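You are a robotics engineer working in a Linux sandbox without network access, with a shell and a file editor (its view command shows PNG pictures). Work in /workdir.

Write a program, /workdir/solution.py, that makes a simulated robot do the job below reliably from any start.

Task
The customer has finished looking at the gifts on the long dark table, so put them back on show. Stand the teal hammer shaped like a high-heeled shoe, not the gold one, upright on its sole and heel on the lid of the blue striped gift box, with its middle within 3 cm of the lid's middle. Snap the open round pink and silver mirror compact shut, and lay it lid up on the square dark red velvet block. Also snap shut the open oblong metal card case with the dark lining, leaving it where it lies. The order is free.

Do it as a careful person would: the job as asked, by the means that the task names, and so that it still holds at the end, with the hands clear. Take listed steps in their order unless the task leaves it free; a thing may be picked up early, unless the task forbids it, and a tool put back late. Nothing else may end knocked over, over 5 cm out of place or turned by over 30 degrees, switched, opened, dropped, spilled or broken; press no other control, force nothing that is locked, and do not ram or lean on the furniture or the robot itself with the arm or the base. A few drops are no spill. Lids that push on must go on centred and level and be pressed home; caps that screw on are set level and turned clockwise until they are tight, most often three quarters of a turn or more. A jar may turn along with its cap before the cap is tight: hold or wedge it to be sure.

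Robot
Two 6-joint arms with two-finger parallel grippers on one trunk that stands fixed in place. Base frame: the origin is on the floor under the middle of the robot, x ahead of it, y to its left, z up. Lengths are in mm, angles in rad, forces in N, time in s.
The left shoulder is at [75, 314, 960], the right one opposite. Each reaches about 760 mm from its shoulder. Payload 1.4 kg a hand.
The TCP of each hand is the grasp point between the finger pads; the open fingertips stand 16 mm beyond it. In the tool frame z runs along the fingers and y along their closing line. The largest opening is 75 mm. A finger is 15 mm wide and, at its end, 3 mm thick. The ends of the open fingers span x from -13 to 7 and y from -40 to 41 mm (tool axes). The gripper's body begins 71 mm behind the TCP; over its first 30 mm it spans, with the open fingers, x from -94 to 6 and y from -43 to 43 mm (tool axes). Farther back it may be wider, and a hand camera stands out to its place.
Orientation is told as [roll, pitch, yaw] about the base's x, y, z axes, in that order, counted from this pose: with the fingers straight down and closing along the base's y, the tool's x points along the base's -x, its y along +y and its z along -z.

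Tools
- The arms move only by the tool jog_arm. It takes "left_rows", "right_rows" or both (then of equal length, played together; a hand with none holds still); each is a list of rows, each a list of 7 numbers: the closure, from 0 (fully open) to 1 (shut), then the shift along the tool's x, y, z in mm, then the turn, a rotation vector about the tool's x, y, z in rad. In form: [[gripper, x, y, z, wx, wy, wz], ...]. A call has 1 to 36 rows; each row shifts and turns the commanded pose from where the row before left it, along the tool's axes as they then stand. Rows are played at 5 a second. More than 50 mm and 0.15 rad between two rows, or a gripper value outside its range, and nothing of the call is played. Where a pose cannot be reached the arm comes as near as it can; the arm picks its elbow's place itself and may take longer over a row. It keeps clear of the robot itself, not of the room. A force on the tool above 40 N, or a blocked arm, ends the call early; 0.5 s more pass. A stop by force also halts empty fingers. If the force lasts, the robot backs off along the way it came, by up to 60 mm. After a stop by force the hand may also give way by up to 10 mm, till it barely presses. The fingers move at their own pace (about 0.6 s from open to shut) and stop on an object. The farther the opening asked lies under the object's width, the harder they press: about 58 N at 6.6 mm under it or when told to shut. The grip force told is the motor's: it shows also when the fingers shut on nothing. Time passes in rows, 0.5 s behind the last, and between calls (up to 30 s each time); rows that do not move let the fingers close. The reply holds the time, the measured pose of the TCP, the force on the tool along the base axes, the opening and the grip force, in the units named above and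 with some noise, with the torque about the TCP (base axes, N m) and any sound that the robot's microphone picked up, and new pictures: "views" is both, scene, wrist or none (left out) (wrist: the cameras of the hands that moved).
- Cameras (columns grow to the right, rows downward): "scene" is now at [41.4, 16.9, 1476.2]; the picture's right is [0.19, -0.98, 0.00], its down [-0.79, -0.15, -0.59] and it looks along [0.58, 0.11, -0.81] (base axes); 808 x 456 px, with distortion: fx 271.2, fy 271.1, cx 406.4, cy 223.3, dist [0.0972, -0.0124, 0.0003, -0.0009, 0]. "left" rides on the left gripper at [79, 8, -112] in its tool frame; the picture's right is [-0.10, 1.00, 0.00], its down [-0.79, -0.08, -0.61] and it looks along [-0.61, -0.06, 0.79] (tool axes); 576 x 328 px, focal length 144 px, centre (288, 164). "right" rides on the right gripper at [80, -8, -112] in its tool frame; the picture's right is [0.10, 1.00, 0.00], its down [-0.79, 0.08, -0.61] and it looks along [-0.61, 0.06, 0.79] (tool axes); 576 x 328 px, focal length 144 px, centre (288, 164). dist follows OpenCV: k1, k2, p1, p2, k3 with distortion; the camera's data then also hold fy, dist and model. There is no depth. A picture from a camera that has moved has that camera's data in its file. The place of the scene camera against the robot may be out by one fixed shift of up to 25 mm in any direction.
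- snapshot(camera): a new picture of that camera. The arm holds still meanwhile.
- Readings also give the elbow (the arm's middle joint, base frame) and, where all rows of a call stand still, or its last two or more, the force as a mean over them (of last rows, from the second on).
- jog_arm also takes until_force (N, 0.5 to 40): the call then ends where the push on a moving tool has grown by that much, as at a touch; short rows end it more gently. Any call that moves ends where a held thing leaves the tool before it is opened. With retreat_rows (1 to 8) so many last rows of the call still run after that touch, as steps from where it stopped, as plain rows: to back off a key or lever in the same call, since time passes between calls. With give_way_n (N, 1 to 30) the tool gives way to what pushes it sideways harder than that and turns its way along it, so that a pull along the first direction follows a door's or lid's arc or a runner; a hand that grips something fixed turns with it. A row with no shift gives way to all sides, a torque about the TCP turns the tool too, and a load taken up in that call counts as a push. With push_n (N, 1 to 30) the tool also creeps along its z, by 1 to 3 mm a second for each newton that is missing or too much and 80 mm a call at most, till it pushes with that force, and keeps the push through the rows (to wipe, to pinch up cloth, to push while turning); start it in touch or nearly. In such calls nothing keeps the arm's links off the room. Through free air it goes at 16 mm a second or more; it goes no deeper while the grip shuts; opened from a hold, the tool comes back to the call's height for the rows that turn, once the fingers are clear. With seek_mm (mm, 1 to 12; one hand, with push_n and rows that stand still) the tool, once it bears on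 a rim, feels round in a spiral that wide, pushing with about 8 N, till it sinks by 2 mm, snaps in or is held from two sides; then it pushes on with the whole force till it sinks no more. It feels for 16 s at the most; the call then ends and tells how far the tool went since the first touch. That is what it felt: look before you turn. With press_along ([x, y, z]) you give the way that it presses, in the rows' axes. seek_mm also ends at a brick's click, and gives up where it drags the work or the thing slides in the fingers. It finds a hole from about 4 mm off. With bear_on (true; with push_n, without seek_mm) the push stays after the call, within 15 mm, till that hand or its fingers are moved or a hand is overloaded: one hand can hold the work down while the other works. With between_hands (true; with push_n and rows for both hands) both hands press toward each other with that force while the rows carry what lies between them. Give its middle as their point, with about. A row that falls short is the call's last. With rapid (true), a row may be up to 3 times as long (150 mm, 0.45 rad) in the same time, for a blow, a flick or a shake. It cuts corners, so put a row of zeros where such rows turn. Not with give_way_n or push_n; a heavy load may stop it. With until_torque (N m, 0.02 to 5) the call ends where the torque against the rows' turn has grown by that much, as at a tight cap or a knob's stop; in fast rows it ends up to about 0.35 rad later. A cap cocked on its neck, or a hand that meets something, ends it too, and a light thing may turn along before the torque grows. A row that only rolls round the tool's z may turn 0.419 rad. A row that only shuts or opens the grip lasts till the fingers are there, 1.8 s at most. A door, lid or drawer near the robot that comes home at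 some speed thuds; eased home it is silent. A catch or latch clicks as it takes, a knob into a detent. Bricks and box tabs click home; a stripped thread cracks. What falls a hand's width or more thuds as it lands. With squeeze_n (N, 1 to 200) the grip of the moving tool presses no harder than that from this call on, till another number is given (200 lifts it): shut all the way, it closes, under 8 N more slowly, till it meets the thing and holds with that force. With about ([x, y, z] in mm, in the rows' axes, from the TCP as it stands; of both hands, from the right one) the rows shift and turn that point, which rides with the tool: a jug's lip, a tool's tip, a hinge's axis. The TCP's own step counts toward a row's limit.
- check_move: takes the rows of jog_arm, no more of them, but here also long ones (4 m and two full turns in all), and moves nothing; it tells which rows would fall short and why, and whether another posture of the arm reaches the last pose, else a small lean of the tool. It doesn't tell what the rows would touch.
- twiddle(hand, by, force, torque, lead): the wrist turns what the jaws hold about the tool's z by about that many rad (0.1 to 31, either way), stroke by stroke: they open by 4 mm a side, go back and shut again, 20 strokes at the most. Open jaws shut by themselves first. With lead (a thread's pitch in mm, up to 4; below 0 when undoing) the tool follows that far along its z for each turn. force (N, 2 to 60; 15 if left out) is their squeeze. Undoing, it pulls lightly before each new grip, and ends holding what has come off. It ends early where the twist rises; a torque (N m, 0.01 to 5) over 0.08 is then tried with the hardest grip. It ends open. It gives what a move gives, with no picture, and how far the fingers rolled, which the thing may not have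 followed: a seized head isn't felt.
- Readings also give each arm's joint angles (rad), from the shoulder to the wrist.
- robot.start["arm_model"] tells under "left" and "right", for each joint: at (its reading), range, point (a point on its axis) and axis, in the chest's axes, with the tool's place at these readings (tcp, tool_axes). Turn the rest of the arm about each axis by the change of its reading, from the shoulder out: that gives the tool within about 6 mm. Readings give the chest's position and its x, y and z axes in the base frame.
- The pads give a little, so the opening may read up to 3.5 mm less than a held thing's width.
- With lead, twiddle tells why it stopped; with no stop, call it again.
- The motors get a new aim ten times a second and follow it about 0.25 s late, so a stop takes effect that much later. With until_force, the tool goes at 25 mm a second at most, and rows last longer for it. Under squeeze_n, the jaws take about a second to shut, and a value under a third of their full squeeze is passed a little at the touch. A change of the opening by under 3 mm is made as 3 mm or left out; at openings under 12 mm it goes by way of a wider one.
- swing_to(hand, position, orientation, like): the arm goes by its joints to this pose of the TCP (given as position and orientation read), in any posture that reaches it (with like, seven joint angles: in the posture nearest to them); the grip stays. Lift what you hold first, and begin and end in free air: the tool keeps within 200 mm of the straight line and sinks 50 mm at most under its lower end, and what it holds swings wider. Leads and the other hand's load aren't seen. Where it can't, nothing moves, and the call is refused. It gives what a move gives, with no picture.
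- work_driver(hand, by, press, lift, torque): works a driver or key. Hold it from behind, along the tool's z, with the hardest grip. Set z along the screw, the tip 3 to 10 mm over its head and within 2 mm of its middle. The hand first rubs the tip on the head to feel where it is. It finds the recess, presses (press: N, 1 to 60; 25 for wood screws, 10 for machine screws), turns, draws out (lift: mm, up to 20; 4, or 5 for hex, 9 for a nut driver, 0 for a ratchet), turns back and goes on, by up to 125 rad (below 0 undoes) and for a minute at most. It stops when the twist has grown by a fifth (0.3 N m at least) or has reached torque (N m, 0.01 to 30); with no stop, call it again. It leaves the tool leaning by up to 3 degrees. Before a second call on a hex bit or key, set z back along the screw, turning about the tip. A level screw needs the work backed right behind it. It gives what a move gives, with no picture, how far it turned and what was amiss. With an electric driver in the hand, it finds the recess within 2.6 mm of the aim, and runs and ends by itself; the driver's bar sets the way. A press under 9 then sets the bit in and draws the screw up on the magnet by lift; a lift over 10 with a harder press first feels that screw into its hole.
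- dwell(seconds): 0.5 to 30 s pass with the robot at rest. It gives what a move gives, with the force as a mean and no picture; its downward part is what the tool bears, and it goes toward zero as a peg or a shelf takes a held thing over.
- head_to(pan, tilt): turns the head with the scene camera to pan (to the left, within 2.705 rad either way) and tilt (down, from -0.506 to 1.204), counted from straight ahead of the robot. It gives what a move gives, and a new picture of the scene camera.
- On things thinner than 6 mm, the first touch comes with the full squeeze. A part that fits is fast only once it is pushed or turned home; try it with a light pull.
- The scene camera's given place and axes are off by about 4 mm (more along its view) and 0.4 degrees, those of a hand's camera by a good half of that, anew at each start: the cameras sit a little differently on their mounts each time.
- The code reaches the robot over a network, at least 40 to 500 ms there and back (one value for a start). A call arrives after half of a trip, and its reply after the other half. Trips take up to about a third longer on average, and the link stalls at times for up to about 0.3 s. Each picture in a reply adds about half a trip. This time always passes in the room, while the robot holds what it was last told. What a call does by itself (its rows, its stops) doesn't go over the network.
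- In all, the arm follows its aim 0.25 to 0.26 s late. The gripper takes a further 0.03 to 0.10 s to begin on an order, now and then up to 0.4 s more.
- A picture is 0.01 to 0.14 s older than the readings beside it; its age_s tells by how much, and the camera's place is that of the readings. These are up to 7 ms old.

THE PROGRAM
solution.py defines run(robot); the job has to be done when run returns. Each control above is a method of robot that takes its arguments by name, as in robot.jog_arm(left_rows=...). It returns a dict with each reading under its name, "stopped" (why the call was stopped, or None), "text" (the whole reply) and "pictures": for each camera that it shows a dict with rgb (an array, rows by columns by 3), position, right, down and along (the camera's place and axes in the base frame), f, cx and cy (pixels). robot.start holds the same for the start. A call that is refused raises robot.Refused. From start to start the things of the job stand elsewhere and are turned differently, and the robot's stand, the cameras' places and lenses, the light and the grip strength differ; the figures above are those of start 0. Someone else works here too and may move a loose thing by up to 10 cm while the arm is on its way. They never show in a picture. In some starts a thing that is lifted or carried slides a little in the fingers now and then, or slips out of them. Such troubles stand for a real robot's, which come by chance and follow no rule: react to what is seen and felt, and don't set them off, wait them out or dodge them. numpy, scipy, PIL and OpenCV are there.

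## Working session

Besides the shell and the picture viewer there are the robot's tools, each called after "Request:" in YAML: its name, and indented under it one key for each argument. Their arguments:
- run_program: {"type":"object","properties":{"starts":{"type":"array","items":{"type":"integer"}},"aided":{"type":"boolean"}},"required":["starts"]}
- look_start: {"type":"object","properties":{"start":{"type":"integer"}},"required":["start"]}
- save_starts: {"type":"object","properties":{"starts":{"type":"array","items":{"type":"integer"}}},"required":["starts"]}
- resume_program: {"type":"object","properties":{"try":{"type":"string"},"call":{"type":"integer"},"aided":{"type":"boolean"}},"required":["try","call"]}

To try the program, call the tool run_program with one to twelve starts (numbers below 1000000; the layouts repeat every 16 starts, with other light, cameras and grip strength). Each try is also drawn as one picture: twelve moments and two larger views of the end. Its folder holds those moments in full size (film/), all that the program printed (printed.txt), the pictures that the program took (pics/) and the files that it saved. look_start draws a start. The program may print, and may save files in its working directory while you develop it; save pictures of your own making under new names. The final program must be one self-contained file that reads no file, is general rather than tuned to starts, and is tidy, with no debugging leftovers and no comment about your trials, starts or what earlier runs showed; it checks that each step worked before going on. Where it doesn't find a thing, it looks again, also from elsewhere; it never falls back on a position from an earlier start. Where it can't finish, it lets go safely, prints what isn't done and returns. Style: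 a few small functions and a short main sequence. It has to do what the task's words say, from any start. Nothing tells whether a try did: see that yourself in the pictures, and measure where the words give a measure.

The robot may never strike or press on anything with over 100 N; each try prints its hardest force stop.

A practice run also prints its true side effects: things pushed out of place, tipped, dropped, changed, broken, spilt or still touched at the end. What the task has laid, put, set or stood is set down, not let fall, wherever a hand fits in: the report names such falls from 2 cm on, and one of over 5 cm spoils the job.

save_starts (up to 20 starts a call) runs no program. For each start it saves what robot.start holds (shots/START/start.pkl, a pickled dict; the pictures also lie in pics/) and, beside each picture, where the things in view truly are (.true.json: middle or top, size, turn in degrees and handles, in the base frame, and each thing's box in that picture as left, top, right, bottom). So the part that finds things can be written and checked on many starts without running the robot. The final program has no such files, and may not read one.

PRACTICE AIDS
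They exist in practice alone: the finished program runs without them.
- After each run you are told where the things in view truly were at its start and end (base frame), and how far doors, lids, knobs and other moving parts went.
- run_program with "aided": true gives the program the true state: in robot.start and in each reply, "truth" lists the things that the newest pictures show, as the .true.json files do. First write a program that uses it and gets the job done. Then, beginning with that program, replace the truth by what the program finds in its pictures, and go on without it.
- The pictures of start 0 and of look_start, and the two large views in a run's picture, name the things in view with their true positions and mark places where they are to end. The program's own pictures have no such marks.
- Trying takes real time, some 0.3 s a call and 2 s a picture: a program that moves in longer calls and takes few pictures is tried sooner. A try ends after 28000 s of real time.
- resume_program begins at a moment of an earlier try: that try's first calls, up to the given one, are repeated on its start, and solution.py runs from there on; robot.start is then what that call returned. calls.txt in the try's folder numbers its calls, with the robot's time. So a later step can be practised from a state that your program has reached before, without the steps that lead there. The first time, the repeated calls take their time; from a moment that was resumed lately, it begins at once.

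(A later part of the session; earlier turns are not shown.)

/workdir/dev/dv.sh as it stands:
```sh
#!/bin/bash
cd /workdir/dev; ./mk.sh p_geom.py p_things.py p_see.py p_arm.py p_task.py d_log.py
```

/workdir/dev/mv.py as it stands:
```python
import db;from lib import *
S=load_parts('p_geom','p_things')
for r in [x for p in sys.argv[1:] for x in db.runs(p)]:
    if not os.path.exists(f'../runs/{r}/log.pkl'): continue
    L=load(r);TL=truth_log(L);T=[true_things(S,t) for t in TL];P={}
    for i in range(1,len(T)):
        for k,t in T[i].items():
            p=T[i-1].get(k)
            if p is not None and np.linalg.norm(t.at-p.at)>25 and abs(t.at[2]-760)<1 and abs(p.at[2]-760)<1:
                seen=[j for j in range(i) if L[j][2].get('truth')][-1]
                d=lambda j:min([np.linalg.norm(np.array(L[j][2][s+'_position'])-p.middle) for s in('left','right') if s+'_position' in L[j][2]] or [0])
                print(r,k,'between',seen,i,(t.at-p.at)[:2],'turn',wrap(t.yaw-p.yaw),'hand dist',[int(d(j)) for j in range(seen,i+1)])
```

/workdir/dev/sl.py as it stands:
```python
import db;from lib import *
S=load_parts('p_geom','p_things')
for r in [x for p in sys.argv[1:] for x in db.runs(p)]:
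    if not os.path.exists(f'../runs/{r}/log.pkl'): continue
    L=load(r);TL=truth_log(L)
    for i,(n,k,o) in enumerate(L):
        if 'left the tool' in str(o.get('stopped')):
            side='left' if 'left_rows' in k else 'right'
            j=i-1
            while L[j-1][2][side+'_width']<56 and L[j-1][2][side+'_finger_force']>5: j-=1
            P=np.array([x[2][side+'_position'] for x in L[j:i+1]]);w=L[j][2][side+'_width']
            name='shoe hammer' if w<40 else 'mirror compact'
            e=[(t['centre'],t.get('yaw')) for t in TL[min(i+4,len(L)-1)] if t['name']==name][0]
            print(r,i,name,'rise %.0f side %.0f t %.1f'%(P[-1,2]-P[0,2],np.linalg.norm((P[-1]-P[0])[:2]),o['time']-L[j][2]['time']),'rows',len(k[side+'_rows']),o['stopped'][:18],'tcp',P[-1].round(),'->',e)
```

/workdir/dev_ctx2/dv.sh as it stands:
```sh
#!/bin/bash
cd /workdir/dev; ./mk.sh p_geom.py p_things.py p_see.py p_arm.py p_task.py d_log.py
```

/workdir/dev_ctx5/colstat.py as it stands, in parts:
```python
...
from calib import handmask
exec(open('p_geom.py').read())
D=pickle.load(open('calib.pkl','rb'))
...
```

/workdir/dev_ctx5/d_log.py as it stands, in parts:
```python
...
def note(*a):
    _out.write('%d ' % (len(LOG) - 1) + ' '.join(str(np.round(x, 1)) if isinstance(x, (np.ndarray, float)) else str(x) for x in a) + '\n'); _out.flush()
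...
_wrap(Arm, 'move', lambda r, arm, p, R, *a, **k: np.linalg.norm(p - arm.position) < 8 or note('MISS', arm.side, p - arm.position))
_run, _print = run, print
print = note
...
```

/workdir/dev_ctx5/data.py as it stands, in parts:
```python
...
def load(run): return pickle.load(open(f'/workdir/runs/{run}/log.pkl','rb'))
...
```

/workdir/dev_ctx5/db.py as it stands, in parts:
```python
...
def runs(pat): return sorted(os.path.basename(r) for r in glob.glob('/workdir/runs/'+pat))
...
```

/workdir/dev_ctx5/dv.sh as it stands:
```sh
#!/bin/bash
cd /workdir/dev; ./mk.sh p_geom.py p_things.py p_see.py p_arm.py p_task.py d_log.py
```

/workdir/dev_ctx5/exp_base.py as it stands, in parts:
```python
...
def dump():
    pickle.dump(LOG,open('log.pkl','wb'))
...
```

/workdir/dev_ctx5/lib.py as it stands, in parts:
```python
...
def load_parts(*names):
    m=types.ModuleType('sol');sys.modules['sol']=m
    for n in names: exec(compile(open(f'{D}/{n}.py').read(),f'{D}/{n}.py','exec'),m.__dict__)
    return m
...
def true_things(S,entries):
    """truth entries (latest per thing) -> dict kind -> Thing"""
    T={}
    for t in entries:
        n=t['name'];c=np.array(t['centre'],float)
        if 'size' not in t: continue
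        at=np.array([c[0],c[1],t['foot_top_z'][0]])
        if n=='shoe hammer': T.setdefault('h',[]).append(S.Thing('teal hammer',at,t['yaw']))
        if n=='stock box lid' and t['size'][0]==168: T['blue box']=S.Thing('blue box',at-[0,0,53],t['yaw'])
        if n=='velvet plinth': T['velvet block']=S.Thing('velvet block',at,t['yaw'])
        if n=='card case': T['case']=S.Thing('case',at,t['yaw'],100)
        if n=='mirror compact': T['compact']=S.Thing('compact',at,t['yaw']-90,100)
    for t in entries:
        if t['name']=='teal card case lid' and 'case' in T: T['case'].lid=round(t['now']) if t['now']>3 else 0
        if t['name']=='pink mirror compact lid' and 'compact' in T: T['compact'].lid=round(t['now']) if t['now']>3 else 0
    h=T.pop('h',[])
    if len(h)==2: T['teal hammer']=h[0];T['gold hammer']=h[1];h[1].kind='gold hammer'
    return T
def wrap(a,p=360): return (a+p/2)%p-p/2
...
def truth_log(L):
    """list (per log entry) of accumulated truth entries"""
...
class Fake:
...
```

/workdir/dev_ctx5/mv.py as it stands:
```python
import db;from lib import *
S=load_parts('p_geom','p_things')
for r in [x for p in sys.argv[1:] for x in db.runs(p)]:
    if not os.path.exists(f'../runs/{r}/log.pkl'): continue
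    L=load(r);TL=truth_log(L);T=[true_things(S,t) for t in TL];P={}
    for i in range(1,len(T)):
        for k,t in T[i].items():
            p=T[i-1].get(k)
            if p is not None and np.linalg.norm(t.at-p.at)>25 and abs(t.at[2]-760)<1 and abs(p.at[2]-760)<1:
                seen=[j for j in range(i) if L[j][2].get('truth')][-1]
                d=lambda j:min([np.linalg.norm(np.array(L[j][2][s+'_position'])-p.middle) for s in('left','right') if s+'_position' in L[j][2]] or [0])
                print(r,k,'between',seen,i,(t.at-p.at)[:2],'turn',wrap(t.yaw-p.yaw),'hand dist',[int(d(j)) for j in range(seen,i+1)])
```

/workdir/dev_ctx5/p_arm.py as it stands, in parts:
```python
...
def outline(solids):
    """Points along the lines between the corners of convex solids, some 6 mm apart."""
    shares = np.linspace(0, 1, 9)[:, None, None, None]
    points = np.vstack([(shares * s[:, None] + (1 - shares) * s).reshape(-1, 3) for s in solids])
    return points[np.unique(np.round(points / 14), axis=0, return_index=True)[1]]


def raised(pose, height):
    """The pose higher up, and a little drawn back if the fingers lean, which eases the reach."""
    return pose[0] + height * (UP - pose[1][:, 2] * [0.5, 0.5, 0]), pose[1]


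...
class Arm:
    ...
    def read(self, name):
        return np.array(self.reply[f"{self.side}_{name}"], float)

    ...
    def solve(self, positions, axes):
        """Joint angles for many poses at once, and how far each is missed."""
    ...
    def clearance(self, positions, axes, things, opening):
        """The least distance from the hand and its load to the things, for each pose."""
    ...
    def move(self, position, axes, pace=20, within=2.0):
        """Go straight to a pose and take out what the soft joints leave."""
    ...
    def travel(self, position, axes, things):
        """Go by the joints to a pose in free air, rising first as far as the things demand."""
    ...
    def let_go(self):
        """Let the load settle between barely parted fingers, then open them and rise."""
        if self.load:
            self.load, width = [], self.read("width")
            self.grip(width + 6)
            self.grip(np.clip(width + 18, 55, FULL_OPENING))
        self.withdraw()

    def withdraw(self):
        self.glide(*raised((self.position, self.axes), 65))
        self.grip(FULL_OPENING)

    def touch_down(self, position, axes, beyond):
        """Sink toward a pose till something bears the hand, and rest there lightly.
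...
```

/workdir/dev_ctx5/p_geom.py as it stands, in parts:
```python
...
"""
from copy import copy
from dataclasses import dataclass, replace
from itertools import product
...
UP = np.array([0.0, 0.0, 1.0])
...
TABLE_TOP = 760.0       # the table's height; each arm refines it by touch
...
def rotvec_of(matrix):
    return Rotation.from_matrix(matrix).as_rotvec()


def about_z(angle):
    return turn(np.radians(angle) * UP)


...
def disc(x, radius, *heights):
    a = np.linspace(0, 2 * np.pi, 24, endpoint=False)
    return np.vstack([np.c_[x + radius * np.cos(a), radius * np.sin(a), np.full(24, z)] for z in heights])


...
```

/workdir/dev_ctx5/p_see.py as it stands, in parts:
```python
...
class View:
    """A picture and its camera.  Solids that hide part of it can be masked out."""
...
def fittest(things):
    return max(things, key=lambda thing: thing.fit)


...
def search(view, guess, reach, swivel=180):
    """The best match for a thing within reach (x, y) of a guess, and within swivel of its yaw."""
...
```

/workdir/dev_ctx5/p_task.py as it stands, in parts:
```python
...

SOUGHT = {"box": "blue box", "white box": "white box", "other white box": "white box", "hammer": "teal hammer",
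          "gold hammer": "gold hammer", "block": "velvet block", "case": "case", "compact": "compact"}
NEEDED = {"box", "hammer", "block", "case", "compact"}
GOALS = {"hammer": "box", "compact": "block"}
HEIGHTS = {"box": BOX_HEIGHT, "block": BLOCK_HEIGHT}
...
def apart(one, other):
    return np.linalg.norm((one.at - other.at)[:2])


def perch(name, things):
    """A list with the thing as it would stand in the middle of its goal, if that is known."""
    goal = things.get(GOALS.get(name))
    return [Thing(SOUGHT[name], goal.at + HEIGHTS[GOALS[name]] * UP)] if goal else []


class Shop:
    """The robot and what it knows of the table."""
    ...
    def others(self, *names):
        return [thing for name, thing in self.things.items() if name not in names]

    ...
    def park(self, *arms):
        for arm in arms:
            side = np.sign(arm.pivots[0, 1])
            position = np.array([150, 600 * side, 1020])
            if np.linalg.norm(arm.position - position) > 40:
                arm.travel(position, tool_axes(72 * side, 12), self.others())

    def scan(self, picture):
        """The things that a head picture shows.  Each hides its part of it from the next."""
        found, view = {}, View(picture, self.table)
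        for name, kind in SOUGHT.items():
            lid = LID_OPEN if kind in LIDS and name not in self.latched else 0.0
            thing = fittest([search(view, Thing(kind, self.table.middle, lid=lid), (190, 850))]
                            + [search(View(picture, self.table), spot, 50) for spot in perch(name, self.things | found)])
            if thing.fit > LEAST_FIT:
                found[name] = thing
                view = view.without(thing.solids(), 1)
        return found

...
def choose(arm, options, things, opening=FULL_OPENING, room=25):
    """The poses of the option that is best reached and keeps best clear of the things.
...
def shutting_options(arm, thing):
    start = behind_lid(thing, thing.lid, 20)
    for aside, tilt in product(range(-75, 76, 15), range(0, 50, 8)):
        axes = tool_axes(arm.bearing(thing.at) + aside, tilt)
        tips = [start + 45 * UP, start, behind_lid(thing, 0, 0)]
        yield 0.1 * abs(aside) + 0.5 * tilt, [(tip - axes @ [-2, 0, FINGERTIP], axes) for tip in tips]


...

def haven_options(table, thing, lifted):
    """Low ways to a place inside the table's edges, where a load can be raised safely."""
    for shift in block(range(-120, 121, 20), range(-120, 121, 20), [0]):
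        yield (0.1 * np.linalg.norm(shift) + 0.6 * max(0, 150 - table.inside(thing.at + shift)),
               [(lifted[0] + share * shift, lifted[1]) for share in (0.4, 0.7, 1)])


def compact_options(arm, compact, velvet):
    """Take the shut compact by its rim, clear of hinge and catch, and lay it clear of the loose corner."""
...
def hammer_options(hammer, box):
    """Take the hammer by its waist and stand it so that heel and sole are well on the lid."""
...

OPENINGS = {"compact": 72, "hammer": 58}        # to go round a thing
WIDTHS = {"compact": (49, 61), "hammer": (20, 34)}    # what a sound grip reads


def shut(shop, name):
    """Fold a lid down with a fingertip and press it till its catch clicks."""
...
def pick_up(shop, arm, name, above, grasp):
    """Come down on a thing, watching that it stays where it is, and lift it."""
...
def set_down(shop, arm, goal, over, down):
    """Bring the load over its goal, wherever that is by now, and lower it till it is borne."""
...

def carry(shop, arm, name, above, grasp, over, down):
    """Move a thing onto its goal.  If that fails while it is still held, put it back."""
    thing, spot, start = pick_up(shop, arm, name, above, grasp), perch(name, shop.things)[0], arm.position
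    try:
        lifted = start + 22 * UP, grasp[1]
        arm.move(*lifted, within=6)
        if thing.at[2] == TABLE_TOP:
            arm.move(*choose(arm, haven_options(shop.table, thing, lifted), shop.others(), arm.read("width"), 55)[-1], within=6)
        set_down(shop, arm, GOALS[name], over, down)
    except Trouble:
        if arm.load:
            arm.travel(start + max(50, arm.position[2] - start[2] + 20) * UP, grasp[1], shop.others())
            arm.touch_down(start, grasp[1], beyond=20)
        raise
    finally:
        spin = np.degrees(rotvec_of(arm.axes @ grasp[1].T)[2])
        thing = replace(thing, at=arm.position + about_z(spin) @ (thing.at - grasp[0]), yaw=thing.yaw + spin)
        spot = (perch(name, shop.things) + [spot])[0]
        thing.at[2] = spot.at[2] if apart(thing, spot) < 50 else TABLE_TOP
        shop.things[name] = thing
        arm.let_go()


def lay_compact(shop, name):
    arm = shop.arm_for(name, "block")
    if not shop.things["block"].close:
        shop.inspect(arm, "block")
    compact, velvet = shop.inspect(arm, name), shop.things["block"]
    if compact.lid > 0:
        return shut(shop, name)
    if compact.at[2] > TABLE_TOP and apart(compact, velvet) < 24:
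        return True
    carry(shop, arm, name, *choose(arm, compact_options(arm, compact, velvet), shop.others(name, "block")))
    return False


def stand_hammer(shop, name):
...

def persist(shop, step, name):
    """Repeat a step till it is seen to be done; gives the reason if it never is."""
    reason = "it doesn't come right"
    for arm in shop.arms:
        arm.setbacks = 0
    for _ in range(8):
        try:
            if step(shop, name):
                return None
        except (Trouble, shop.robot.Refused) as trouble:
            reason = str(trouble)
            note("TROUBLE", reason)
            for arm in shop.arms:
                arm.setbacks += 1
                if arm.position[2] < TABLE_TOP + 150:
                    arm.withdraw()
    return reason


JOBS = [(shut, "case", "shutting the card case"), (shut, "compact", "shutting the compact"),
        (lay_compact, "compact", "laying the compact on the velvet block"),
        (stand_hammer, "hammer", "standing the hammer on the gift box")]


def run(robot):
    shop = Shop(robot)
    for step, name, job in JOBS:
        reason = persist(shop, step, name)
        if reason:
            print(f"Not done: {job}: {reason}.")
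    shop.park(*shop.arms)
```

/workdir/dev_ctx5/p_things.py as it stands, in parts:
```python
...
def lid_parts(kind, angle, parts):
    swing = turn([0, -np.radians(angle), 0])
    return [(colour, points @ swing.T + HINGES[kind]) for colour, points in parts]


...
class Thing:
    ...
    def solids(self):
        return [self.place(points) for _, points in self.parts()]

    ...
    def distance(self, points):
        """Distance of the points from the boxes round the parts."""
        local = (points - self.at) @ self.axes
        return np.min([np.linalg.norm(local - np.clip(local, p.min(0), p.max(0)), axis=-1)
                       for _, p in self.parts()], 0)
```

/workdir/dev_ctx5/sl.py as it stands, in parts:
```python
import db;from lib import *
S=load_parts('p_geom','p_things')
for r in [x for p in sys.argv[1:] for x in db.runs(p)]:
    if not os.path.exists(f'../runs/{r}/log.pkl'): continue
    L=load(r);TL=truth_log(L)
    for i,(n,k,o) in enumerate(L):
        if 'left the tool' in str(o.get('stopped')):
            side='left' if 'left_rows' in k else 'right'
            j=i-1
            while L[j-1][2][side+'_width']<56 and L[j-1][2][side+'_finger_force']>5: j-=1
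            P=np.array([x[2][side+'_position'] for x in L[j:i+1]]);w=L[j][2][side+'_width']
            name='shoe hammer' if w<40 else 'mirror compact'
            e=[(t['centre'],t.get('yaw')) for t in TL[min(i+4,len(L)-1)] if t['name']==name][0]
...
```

View /workdir/runs/015_start37/film.png

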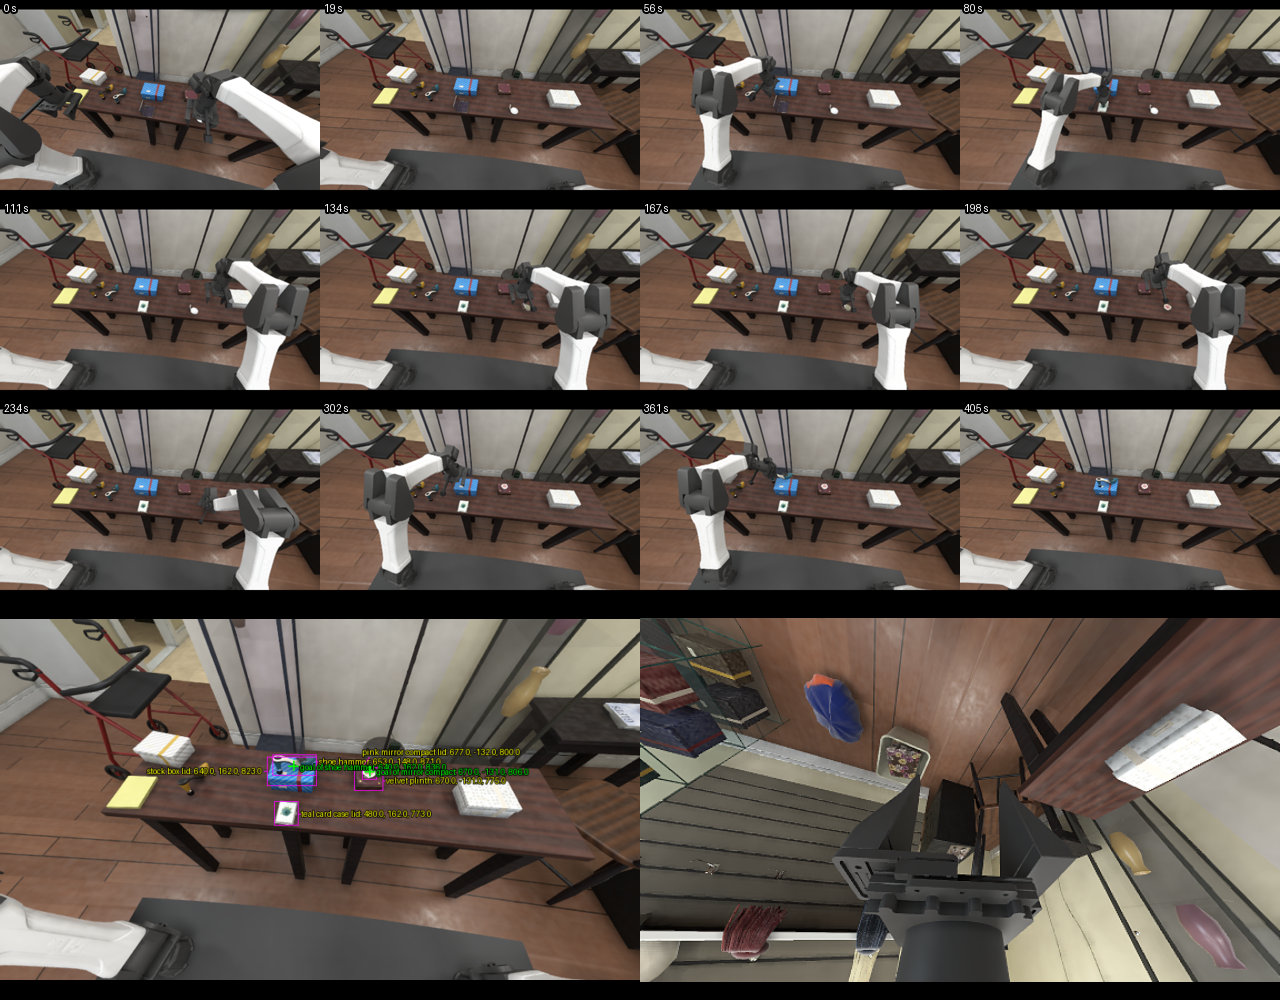

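```bash
cd /workdir/dev && python3 sl.py '00[789]*' '01*' 2>&1 | cut -c1-190; python3 mv.py '01[0125]*' 2>&1 | cut -c1-160 | head -30
```

```text
008_start3 227 mirror compact rise 37 side 7 t 2.3 rows 5 stopped in row 5 ( tcp [ 446. -359.  809.] -> ([448.0, -360.0, 763.0], -109.0)
008_start3 266 shoe hammer rise 147 side 9 t 8.0 rows 24 stopped in row 5 ( tcp [666. 120. 958.] -> ([695.0, 133.0, 798.0], -8.0)
009_start4 124 shoe hammer rise 132 side 7 t 7.2 rows 15 stopped in row 5 ( tcp [667. 258. 949.] -> ([946.0, 511.0, 22.0], 69.0)
009_start7 88 mirror compact rise 32 side 14 t 3.5 rows 2 stopped in row 2 ( tcp [416.   7. 815.] -> ([415.0, 4.0, 763.0], -127.0)
009_start7 164 shoe hammer rise 38 side 1 t 2.1 rows 6 stopped in row 6 ( tcp [560. 472. 844.] -> ([585.0, 472.0, 798.0], 0.0)
010_start10 131 shoe hammer rise 136 side 205 t 13.8 rows 36 stopped in row 34  tcp [594.  38. 948.] -> ([618.0, 26.0, 871.0], -51.0)
010_start3 264 shoe hammer rise 43 side 8 t 4.9 rows 2 stopped in row 2 ( tcp [666. 118. 846.] -> ([690.0, 124.0, 798.0], 0.0)
011_start14 148 shoe hammer rise 41 side 6 t 5.2 rows 3 stopped in row 3 ( tcp [578. 250. 843.] -> ([609.0, 251.0, 798.0], 0.0)
012_start21 97 mirror compact rise 21 side 1 t 3.2 rows 2 stopped in row 2 ( tcp [ 489. -220.  795.] -> ([489.0, -217.0, 763.0], -6.0)
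012_start23 96 mirror compact rise 40 side 76 t 5.1 rows 10 stopped in row 6 ( tcp [497.  10. 821.] -> ([467.0, 6.0, 763.0], -112.0)
010_start11 velvet block between 41 42 [-10. -90.] turn 1.0 hand dist [138, 121]
010_start3 compact between 35 36 [31. 60.] turn -90.0 hand dist [93, 67]
010_start8 blue box between 132 133 [ 21. -89.] turn 9.0 hand dist [189, 91]
011_start11 velvet block between 48 49 [-69. -20.] turn -4.0 hand dist [140, 120]
011_start8 teal hammer between 128 129 [ 75. -15.] turn 8.0 hand dist [89, 87]
012_start16 blue box between 165 166 [35. -1.] turn 5.0 hand dist [109, 160]
012_start20 velvet block between 74 75 [ -6. -59.] turn 2.0 hand dist [127, 126]
012_start20 velvet block between 75 76 [ -3. -31.] turn 0.0 hand dist [123, 123]
012_start29 teal hammer between 7 8 [-51. -17.] turn 2.0 hand dist [169, 142]
015_start37 compact between 50 51 [ 22. -45.] turn 29.0 hand dist [74, 67]
015_start37 compact between 51 52 [ 14. -46.] turn -1.0 hand dist [110, 110]
```

```bash
cd /workdir/dev && python3 - <<'E'
p='p_task.py';s=open(p).read()
def rep(old,new):
    global s
    assert s.count(old)==1,(old,s.count(old));s=s.replace(old,new)
rep('''            thing = fittest([search(view, Thing(kind, self.table.middle, lid=lid), (190, 850))]
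                            + [search(View(picture, self.table), spot, 50) for spot in perch(name, self.things | found)])
''','''            perched = [search(View(picture, self.table), spot, 50) for spot in perch(name, self.things | found)]
            thing = fittest([search(view, Thing(kind, self.table.middle, lid=lid), (190, 850)), *perched])
''')
rep('''NEEDED = {"box", "hammer", "block", "case", "compact"}
''','')
rep('''OPENINGS = {"compact": 72, "hammer": 58}        # to go round a thing
WIDTHS = {"compact": (49, 61), "hammer": (20, 34)}    # what a sound grip reads
''','''OPENINGS = {"compact": 72, "hammer": 58}                # to go round a thing
WIDTHS = {"compact": (49, 61), "hammer": (20, 34)}      # what a sound grip reads
''')
a=s.index('def carry(');b=s.index('def lay_compact')
s=s[:a]+'''def put_back(shop, arm, position, axes):
    """Lower the load where it was taken or, failing that, where it is."""
    try:
        arm.travel(position + max(50, arm.position[2] - position[2] + 20) * UP, axes, shop.others())
    except Trouble:
        position, axes = arm.position, arm.axes
    if arm.load:
        arm.touch_down(position, axes, beyond=250)


def carry(shop, arm, name, above, grasp, over, down):
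    """Move a thing onto its goal.  If that fails while it is still held, put it back."""
    thing, spot, start = pick_up(shop, arm, name, above, grasp), perch(name, shop.things)[0], arm.position
    try:
        lifted = start + 22 * UP, grasp[1]
        arm.move(*lifted, within=6)
        if thing.at[2] == TABLE_TOP:
            way = choose(arm, inward_options(shop.table, thing, lifted), shop.others(), arm.read("width"), room=55)
            arm.move(*way[-1], within=6)
        set_down(shop, arm, GOALS[name], over, down)
    except (Trouble, shop.robot.Refused):
        if arm.load:
            put_back(shop, arm, start, grasp[1])
        raise
    finally:
        spin = np.degrees(rotvec_of(arm.axes @ grasp[1].T)[2])
        thing = replace(thing, at=arm.position + about_z(spin) @ (thing.at - grasp[0]), yaw=thing.yaw + spin)
        spot = (perch(name, shop.things) + [spot])[0]
        thing.at[2] = spot.at[2] if apart(thing, spot) < 50 else TABLE_TOP
        shop.things[name] = thing
        arm.let_go()


'''+s[b:]
rep('''def haven_options(table, thing, lifted):
    """Low ways to a place inside the table's edges, where a load can be raised safely."""
''','''def inward_options(table, thing, lifted):
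    """Low ways that take a load clear of its neighbours and of the table's edges before it is raised."""
''')
a=s.index('def persist(');
s=s[:a]+'''def persist(shop, step, name):
    """Repeat a step till it is seen to be done; gives the reason if it never is."""
    reason = "it doesn't come right"
    for arm in shop.arms:
        arm.setbacks = 0
    for _ in range(8):
        try:
            if step(shop, name):
                return None
        except (Trouble, shop.robot.Refused) as trouble:
            reason = str(trouble)
            for arm in shop.arms:
                arm.setbacks += 1
                if arm.position[2] < TABLE_TOP + 150:
                    arm.withdraw()
    return reason


JOBS = [(shut, "case", "shutting the card case"), (shut, "compact", "shutting the compact"),
        (lay_compact, "compact", "laying the compact on the velvet block"),
        (stand_hammer, "hammer", "standing the hammer on the gift box")]


def run(robot):
    shop = Shop(robot)
    for step, name, job in JOBS:
        reason = persist(shop, step, name)
        if reason:
            print(f"Not done: {job}: {reason}.")
    with suppress(Trouble, robot.Refused):
        shop.park(*shop.arms)
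'''
open(p,'w').write(s)
p='p_geom.py';s=open(p).read()
rep('from copy import copy\n','from contextlib import suppress\nfrom copy import copy\n')
open(p,'w').write(s)
p='d_log.py';s=open(p).read()
s=s.replace("_run, _print = run, print","Trouble.__init__ = lambda s, m: note('TROUBLE', m)\n_run, _print = run, print")
open(p,'w').write(s)
E
cat p_geom.py p_things.py p_see.py p_arm.py p_task.py | awk 'length>120{print NR": "$0}'; python3 -m pyflakes --version 2>/dev/null; python3 -m pycodestyle --version 2>/dev/null
```

```text
101:     return [("other", disc(0, 27, 0, 5)), ("metal" if angle else "other", disc(0, 27, 6))] + lid_parts("compact", angle, lid)
```

```bash
cd /workdir/dev && python3 - <<'E'
p='p_things.py';s=open(p).read()
old='''    return [("other", disc(0, 27, 0, 5)), ("metal" if angle else "other", disc(0, 27, 6))] + lid_parts("compact", angle, lid)
'''
new='''    base = [("other", disc(0, 27, 0, 5)), ("metal" if angle else "other", disc(0, 27, 6))]
    return base + lid_parts("compact", angle, lid)
'''
assert old in s;open(p,'w').write(s.replace(old,new))
p='p_task.py';s=open(p).read()
old='''    if compact.lid > 0:
        return shut(shop, name)
    if compact.at[2] > TABLE_TOP and apart(compact, velvet) < 24:
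        return True
    carry(shop, arm, name, *choose(arm, compact_options(arm, compact, velvet), shop.others(name, "block")))
    return False
'''
new='''    if compact.lid > 0:
        shut(shop, name)
    elif compact.at[2] > TABLE_TOP and apart(compact, velvet) < 24:
        return True
    else:
        carry(shop, arm, name, *choose(arm, compact_options(arm, compact, velvet), shop.others(name, "block")))
    return False
'''
assert old in s;open(p,'w').write(s.replace(old,new))
E
cat t12.py; cat > lay2.py <<'E'
import db;from lib import *
S=load_parts('p_geom','p_things')
seen={}
for r in db.runs('01[0125]*')+db.runs('00[789]*'):
    k=int(r.split('start')[1])%16
    if k in seen or not os.path.exists(f'../runs/{r}/log.pkl'): continue
    L=load(r);TL=truth_log(L);seen[k]=TL[0]
pickle.dump(seen,open('layouts.pkl','wb'))
for k in sorted(seen):
    T=true_things(S,seen[k]);w=[t['centre'][:2] for t in seen[k] if t['name']=='stock box lid' and t['size'][0]!=168]
    print(k,*[f"{n[:4]} {t.at[0]:.0f},{t.at[1]:.0f},{wrap(t.yaw):.0f}" for n,t in sorted(T.items())],w,sep=' | ')
E
python3 lay2.py
```

```text
from lib import *
S=load_parts('p_geom','p_things','p_see','p_arm','p_task')
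L=load('009_start3');r=Fake(L[0][2]);A={s:S.Arm(r,s) for s in('left','right')};a=A['left']
print(a.limits.round(2),a.pivots.round(),a.tcp.round())
for bx in((723,80),(678,80),(640,-66)):
  box=S.Thing('blue box',np.array([*bx,760.]),-90);print(bx)
  for yaw in(-30,-40,-50,-60):
    for back in(0,12):
      h=S.Thing('teal hammer',box.at+[0,0,73]+S.about_z(yaw)@[4,0,0]-back*S.about_z(a.bearing(box.at))[:,0],yaw)
      m=(box.bounds()[1]-abs((h.place(S.FEET)-box.at)@box.axes))[:,:2].min(1)
      tilts=(36,42,48,54,60);P=np.array([h.place(S.WAIST)+[0,0,20]]*5);R=np.array([S.tool_axes(yaw,t) for t in tilts]);q,miss=a.solve(P,R)
      print('  yaw',yaw,'back',back,'margins',m.round(),'q3',np.where(miss<2,q[:,2],-1).round(2),'room',np.minimum(q-a.limits[0],a.limits[1]-q).min(1).round(2))
0 | blue 540,202,-90 | case 380,202,-90 | comp 442,-105,-109 | gold 505,572,0 | teal 522,503,0 | velv 601,-16,-152 | [[500.0, -526.0]]
1 | blue 540,183,-90 | case 380,183,-90 | comp 429,-52,-104 | gold 505,553,0 | teal 414,474,0 | velv 541,-115,-160 | [[500.0, -526.0]]
2 | blue 612,80,-90 | case 452,80,-90 | comp 426,-276,30 | gold 577,450,0 | teal 572,263,0 | velv 593,-186,154 | [[500.0, -526.0]]
3 | blue 640,-66,-90 | case 480,-66,-90 | comp 513,-378,163 | gold 605,304,0 | teal 686,121,0 | velv 714,-361,146 | [[600.0, -526.0]]
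4 | blue 660,80,-90 | case 500,80,-90 | comp 421,-109,107 | gold 625,450,0 | teal 688,261,0 | velv 639,-123,58 | [[550.0, -526.0]]
5 | blue 640,162,-90 | case 480,162,-90 | comp 485,-201,-99 | gold 605,532,0 | teal 586,410,0 | velv 670,-131,95 | [[600.0, -526.0]]
6 | blue 627,80,-90 | case 467,80,-90 | comp 527,-101,-136 | gold 592,450,0 | teal 457,230,0 | velv 648,-266,-18 | [[550.0, -526.0]]
7 | blue 590,202,-90 | case 430,202,-90 | comp 434,-4,151 | gold 555,572,0 | teal 594,478,0 | velv 684,-126,-169 | [[550.0, -476.0]]
8 | blue 540,220,-90 | case 380,220,-90 | comp 436,-137,102 | gold 505,590,0 | teal 435,381,0 | velv 409,28,-63 | [[500.0, -476.0]]
9 | blue 590,47,-90 | case 430,47,-90 | comp 419,-134,-114 | gold 555,417,0 | teal 497,245,0 | velv 569,-179,51 | [[670.0, 745.0]]
10 | blue 590,17,-90 | case 430,17,-90 | comp 495,-114,-22 | gold 555,387,0 | teal 568,239,0 | velv 590,-288,70 | [[550.0, -476.0]]
11 | blue 678,80,-90 | case 518,80,-90 | comp 603,-146,115 | gold 643,450,0 | teal 541,379,0 | velv 687,-290,52 | [[550.0, -526.0]]
12 | blue 590,89,-90 | case 430,89,-90 | comp 415,-247,9 | gold 555,459,0 | teal 522,268,0 | velv 461,-116,11 | [[550.0, -476.0]]
13 | blue 723,80,-90 | case 563,80,-90 | comp 594,-30,-175 | gold 688,450,0 | teal 573,205,0 | velv 698,-154,101 | [[600.0, -526.0]]
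14 | blue 590,91,-90 | case 430,91,-90 | comp 463,-11,93 | gold 555,461,0 | teal 618,253,0 | velv 586,-113,-167 | [[670.0, 745.0]]
15 | blue 540,201,-90 | case 380,201,-90 | comp 465,10,-46 | gold 505,571,0 | teal 454,485,0 | velv 627,36,40 | [[500.0, -476.0]]
```

```bash
cd /workdir/dev && cat > t13.py <<'E'
# Monte Carlo of the planners on made-up layouts
from lib import *
S=load_parts('p_geom','p_things','p_see','p_arm','p_task')
L=load('015_start16');r=Fake(L[0][2]);A=[S.Arm(r,s) for s in('left','right')]
rng=np.random.default_rng(int(sys.argv[1]));U=rng.uniform
def mk(kind,x,y,yaw,lid=0): return S.Thing(kind,np.array([x,y,760.]),yaw,lid)
def gap(a,others): 
    P=S.outline(a.solids());return min(o.distance(P).min() for o in others)
def layout():
    dx=rng.choice([0,50,100]);ex=U(0,90)*(U()<.35);by=80 if ex else U(-70,225);bx=540+dx+ex
    T={'box':mk('blue box',bx,by,-90),'case':mk('case',bx-160,by,-90),'gold':mk('gold hammer',bx-35,by+370,0),
       'w1':mk('white box',500+dx,rng.choice([-526,-476]),-89),'w2':mk('white box',620+dx,695,-98)}
    for n,kind,xs,ys in(('hammer','teal hammer',(410+dx,640+dx*.8),(by+120,by+310)),('block','velvet block',(400+dx,640+dx*.8),(by-380,by-160)),('compact','compact',(365+dx,500+dx),(by-370,by-100))):
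        for _ in range(200):
            t=mk(kind,U(*xs),U(*ys),0 if n=='hammer' else U(-180,180),100*(n=='compact'))
            if gap(t,T.values())>20: break
        T[n]=t
    if U()<.35:
        n=rng.choice(['hammer','block','compact'])
        for _ in range(200):
            a=U(0,6.3);t=S.replace(T[n],at=T[n].at+U(50,100)*np.array([np.cos(a),np.sin(a),0]),yaw=T[n].yaw+U(-20,20))
            if gap(t,[v for k,v in T.items() if k!=n])>5 and 370+dx<t.at[0]<660+dx: T[n]=t;break
    return T
def test(tag,arm,opts,things,opening,desc):
    try: plan=S.choose(arm,opts,things,opening)
    except S.Trouble: print(tag,'OUT',desc,flush=True);return
    P,R=np.array([p for p,_ in plan]),np.array([a for _,a in plan]);q,_=arm.solve(P,R);c=arm.clearance(P,R,things,opening).min()
    if c<6 or q[:,2].min()<.55: print(tag,'clear %.0f q3 %.2f'%(c,q[:,2].min()),desc,flush=True)
for i in range(int(sys.argv[2])):
    T=layout();oth=lambda *n:[t for k,t in T.items() if k not in n]
    arm=lambda *ns:min(A,key=lambda a:max(np.linalg.norm(T[n].at-a.pivots[0]) for n in ns))
    d=lambda *ns:f'{i} '+' '.join(f'{n} {T[n].at[0]:.0f},{T[n].at[1]:.0f},{T[n].yaw:.0f}' for n in ns)
    T['case'].lid=100;a=arm('case');test('case',a,S.shutting_options(a,T['case']),oth('case'),0,d('case'));T['case'].lid=0
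    a=arm('compact');test('lid',a,S.shutting_options(a,T['compact']),oth('compact'),0,d('compact','block','box'));T['compact'].lid=0
    a=arm('compact','block');test('comp',a,S.compact_options(a,T['compact'],T['block']),oth('compact','block'),75,d('compact','block','box'))
    T['compact'].at=T['block'].at+[0,0,30]
    a=arm('hammer','box');test('ham',a,S.hammer_options(T['hammer'],T['box']),oth('hammer'),58,d('hammer','box','gold'))
E
export OMP_NUM_THREADS=1; time (python3 t13.py 1 120 > /tmp/a1.txt & python3 t13.py 2 120 > /tmp/a2.txt; wait); sort /tmp/a1.txt /tmp/a2.txt | cut -c1-120
```

```text
comp clear 0 q3 1.25 102 compact 594,-354,-163 block 565,-254,124 box 640,-34,-90
comp clear 34 q3 0.44 75 compact 441,-25,18 block 694,-82,140 box 649,80,-90
comp clear 55 q3 0.44 1 compact 590,-258,70 block 745,-290,-69 box 640,-15,-90
comp clear 59 q3 0.45 22 compact 487,-16,-107 block 729,-157,-74 box 640,112,-90
comp clear 60 q3 0.26 80 compact 499,-265,131 block 746,-260,-3 box 640,-39,-90
ham clear 0 q3 1.13 26 hammer 632,204,0 box 614,80,-90 gold 579,450,0
ham clear 1 q3 1.12 31 hammer 650,197,0 box 590,71,-90 gold 555,441,0
ham clear 3 q3 0.86 62 hammer 616,408,-9 box 640,101,-90 gold 605,471,0
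ham clear 3 q3 1.64 5 hammer 546,319,0 box 540,194,-90 gold 505,564,0
ham clear 5 q3 1.13 106 hammer 580,68,0 box 590,-57,-90 gold 555,313,0
ham clear 5 q3 1.37 100 hammer 535,243,0 box 540,118,-90 gold 505,488,0
ham clear 6 q3 1.15 18 hammer 643,210,0 box 635,80,-90 gold 600,450,0
ham clear 6 q3 1.20 95 hammer 602,306,0 box 590,176,-90 gold 555,546,0
real	1m47.107s
user	3m30.412s
sys	0m1.200s
```

```bash
cd /workdir/dev && ./dv.sh
```

```text
1115 ../solution.py
```

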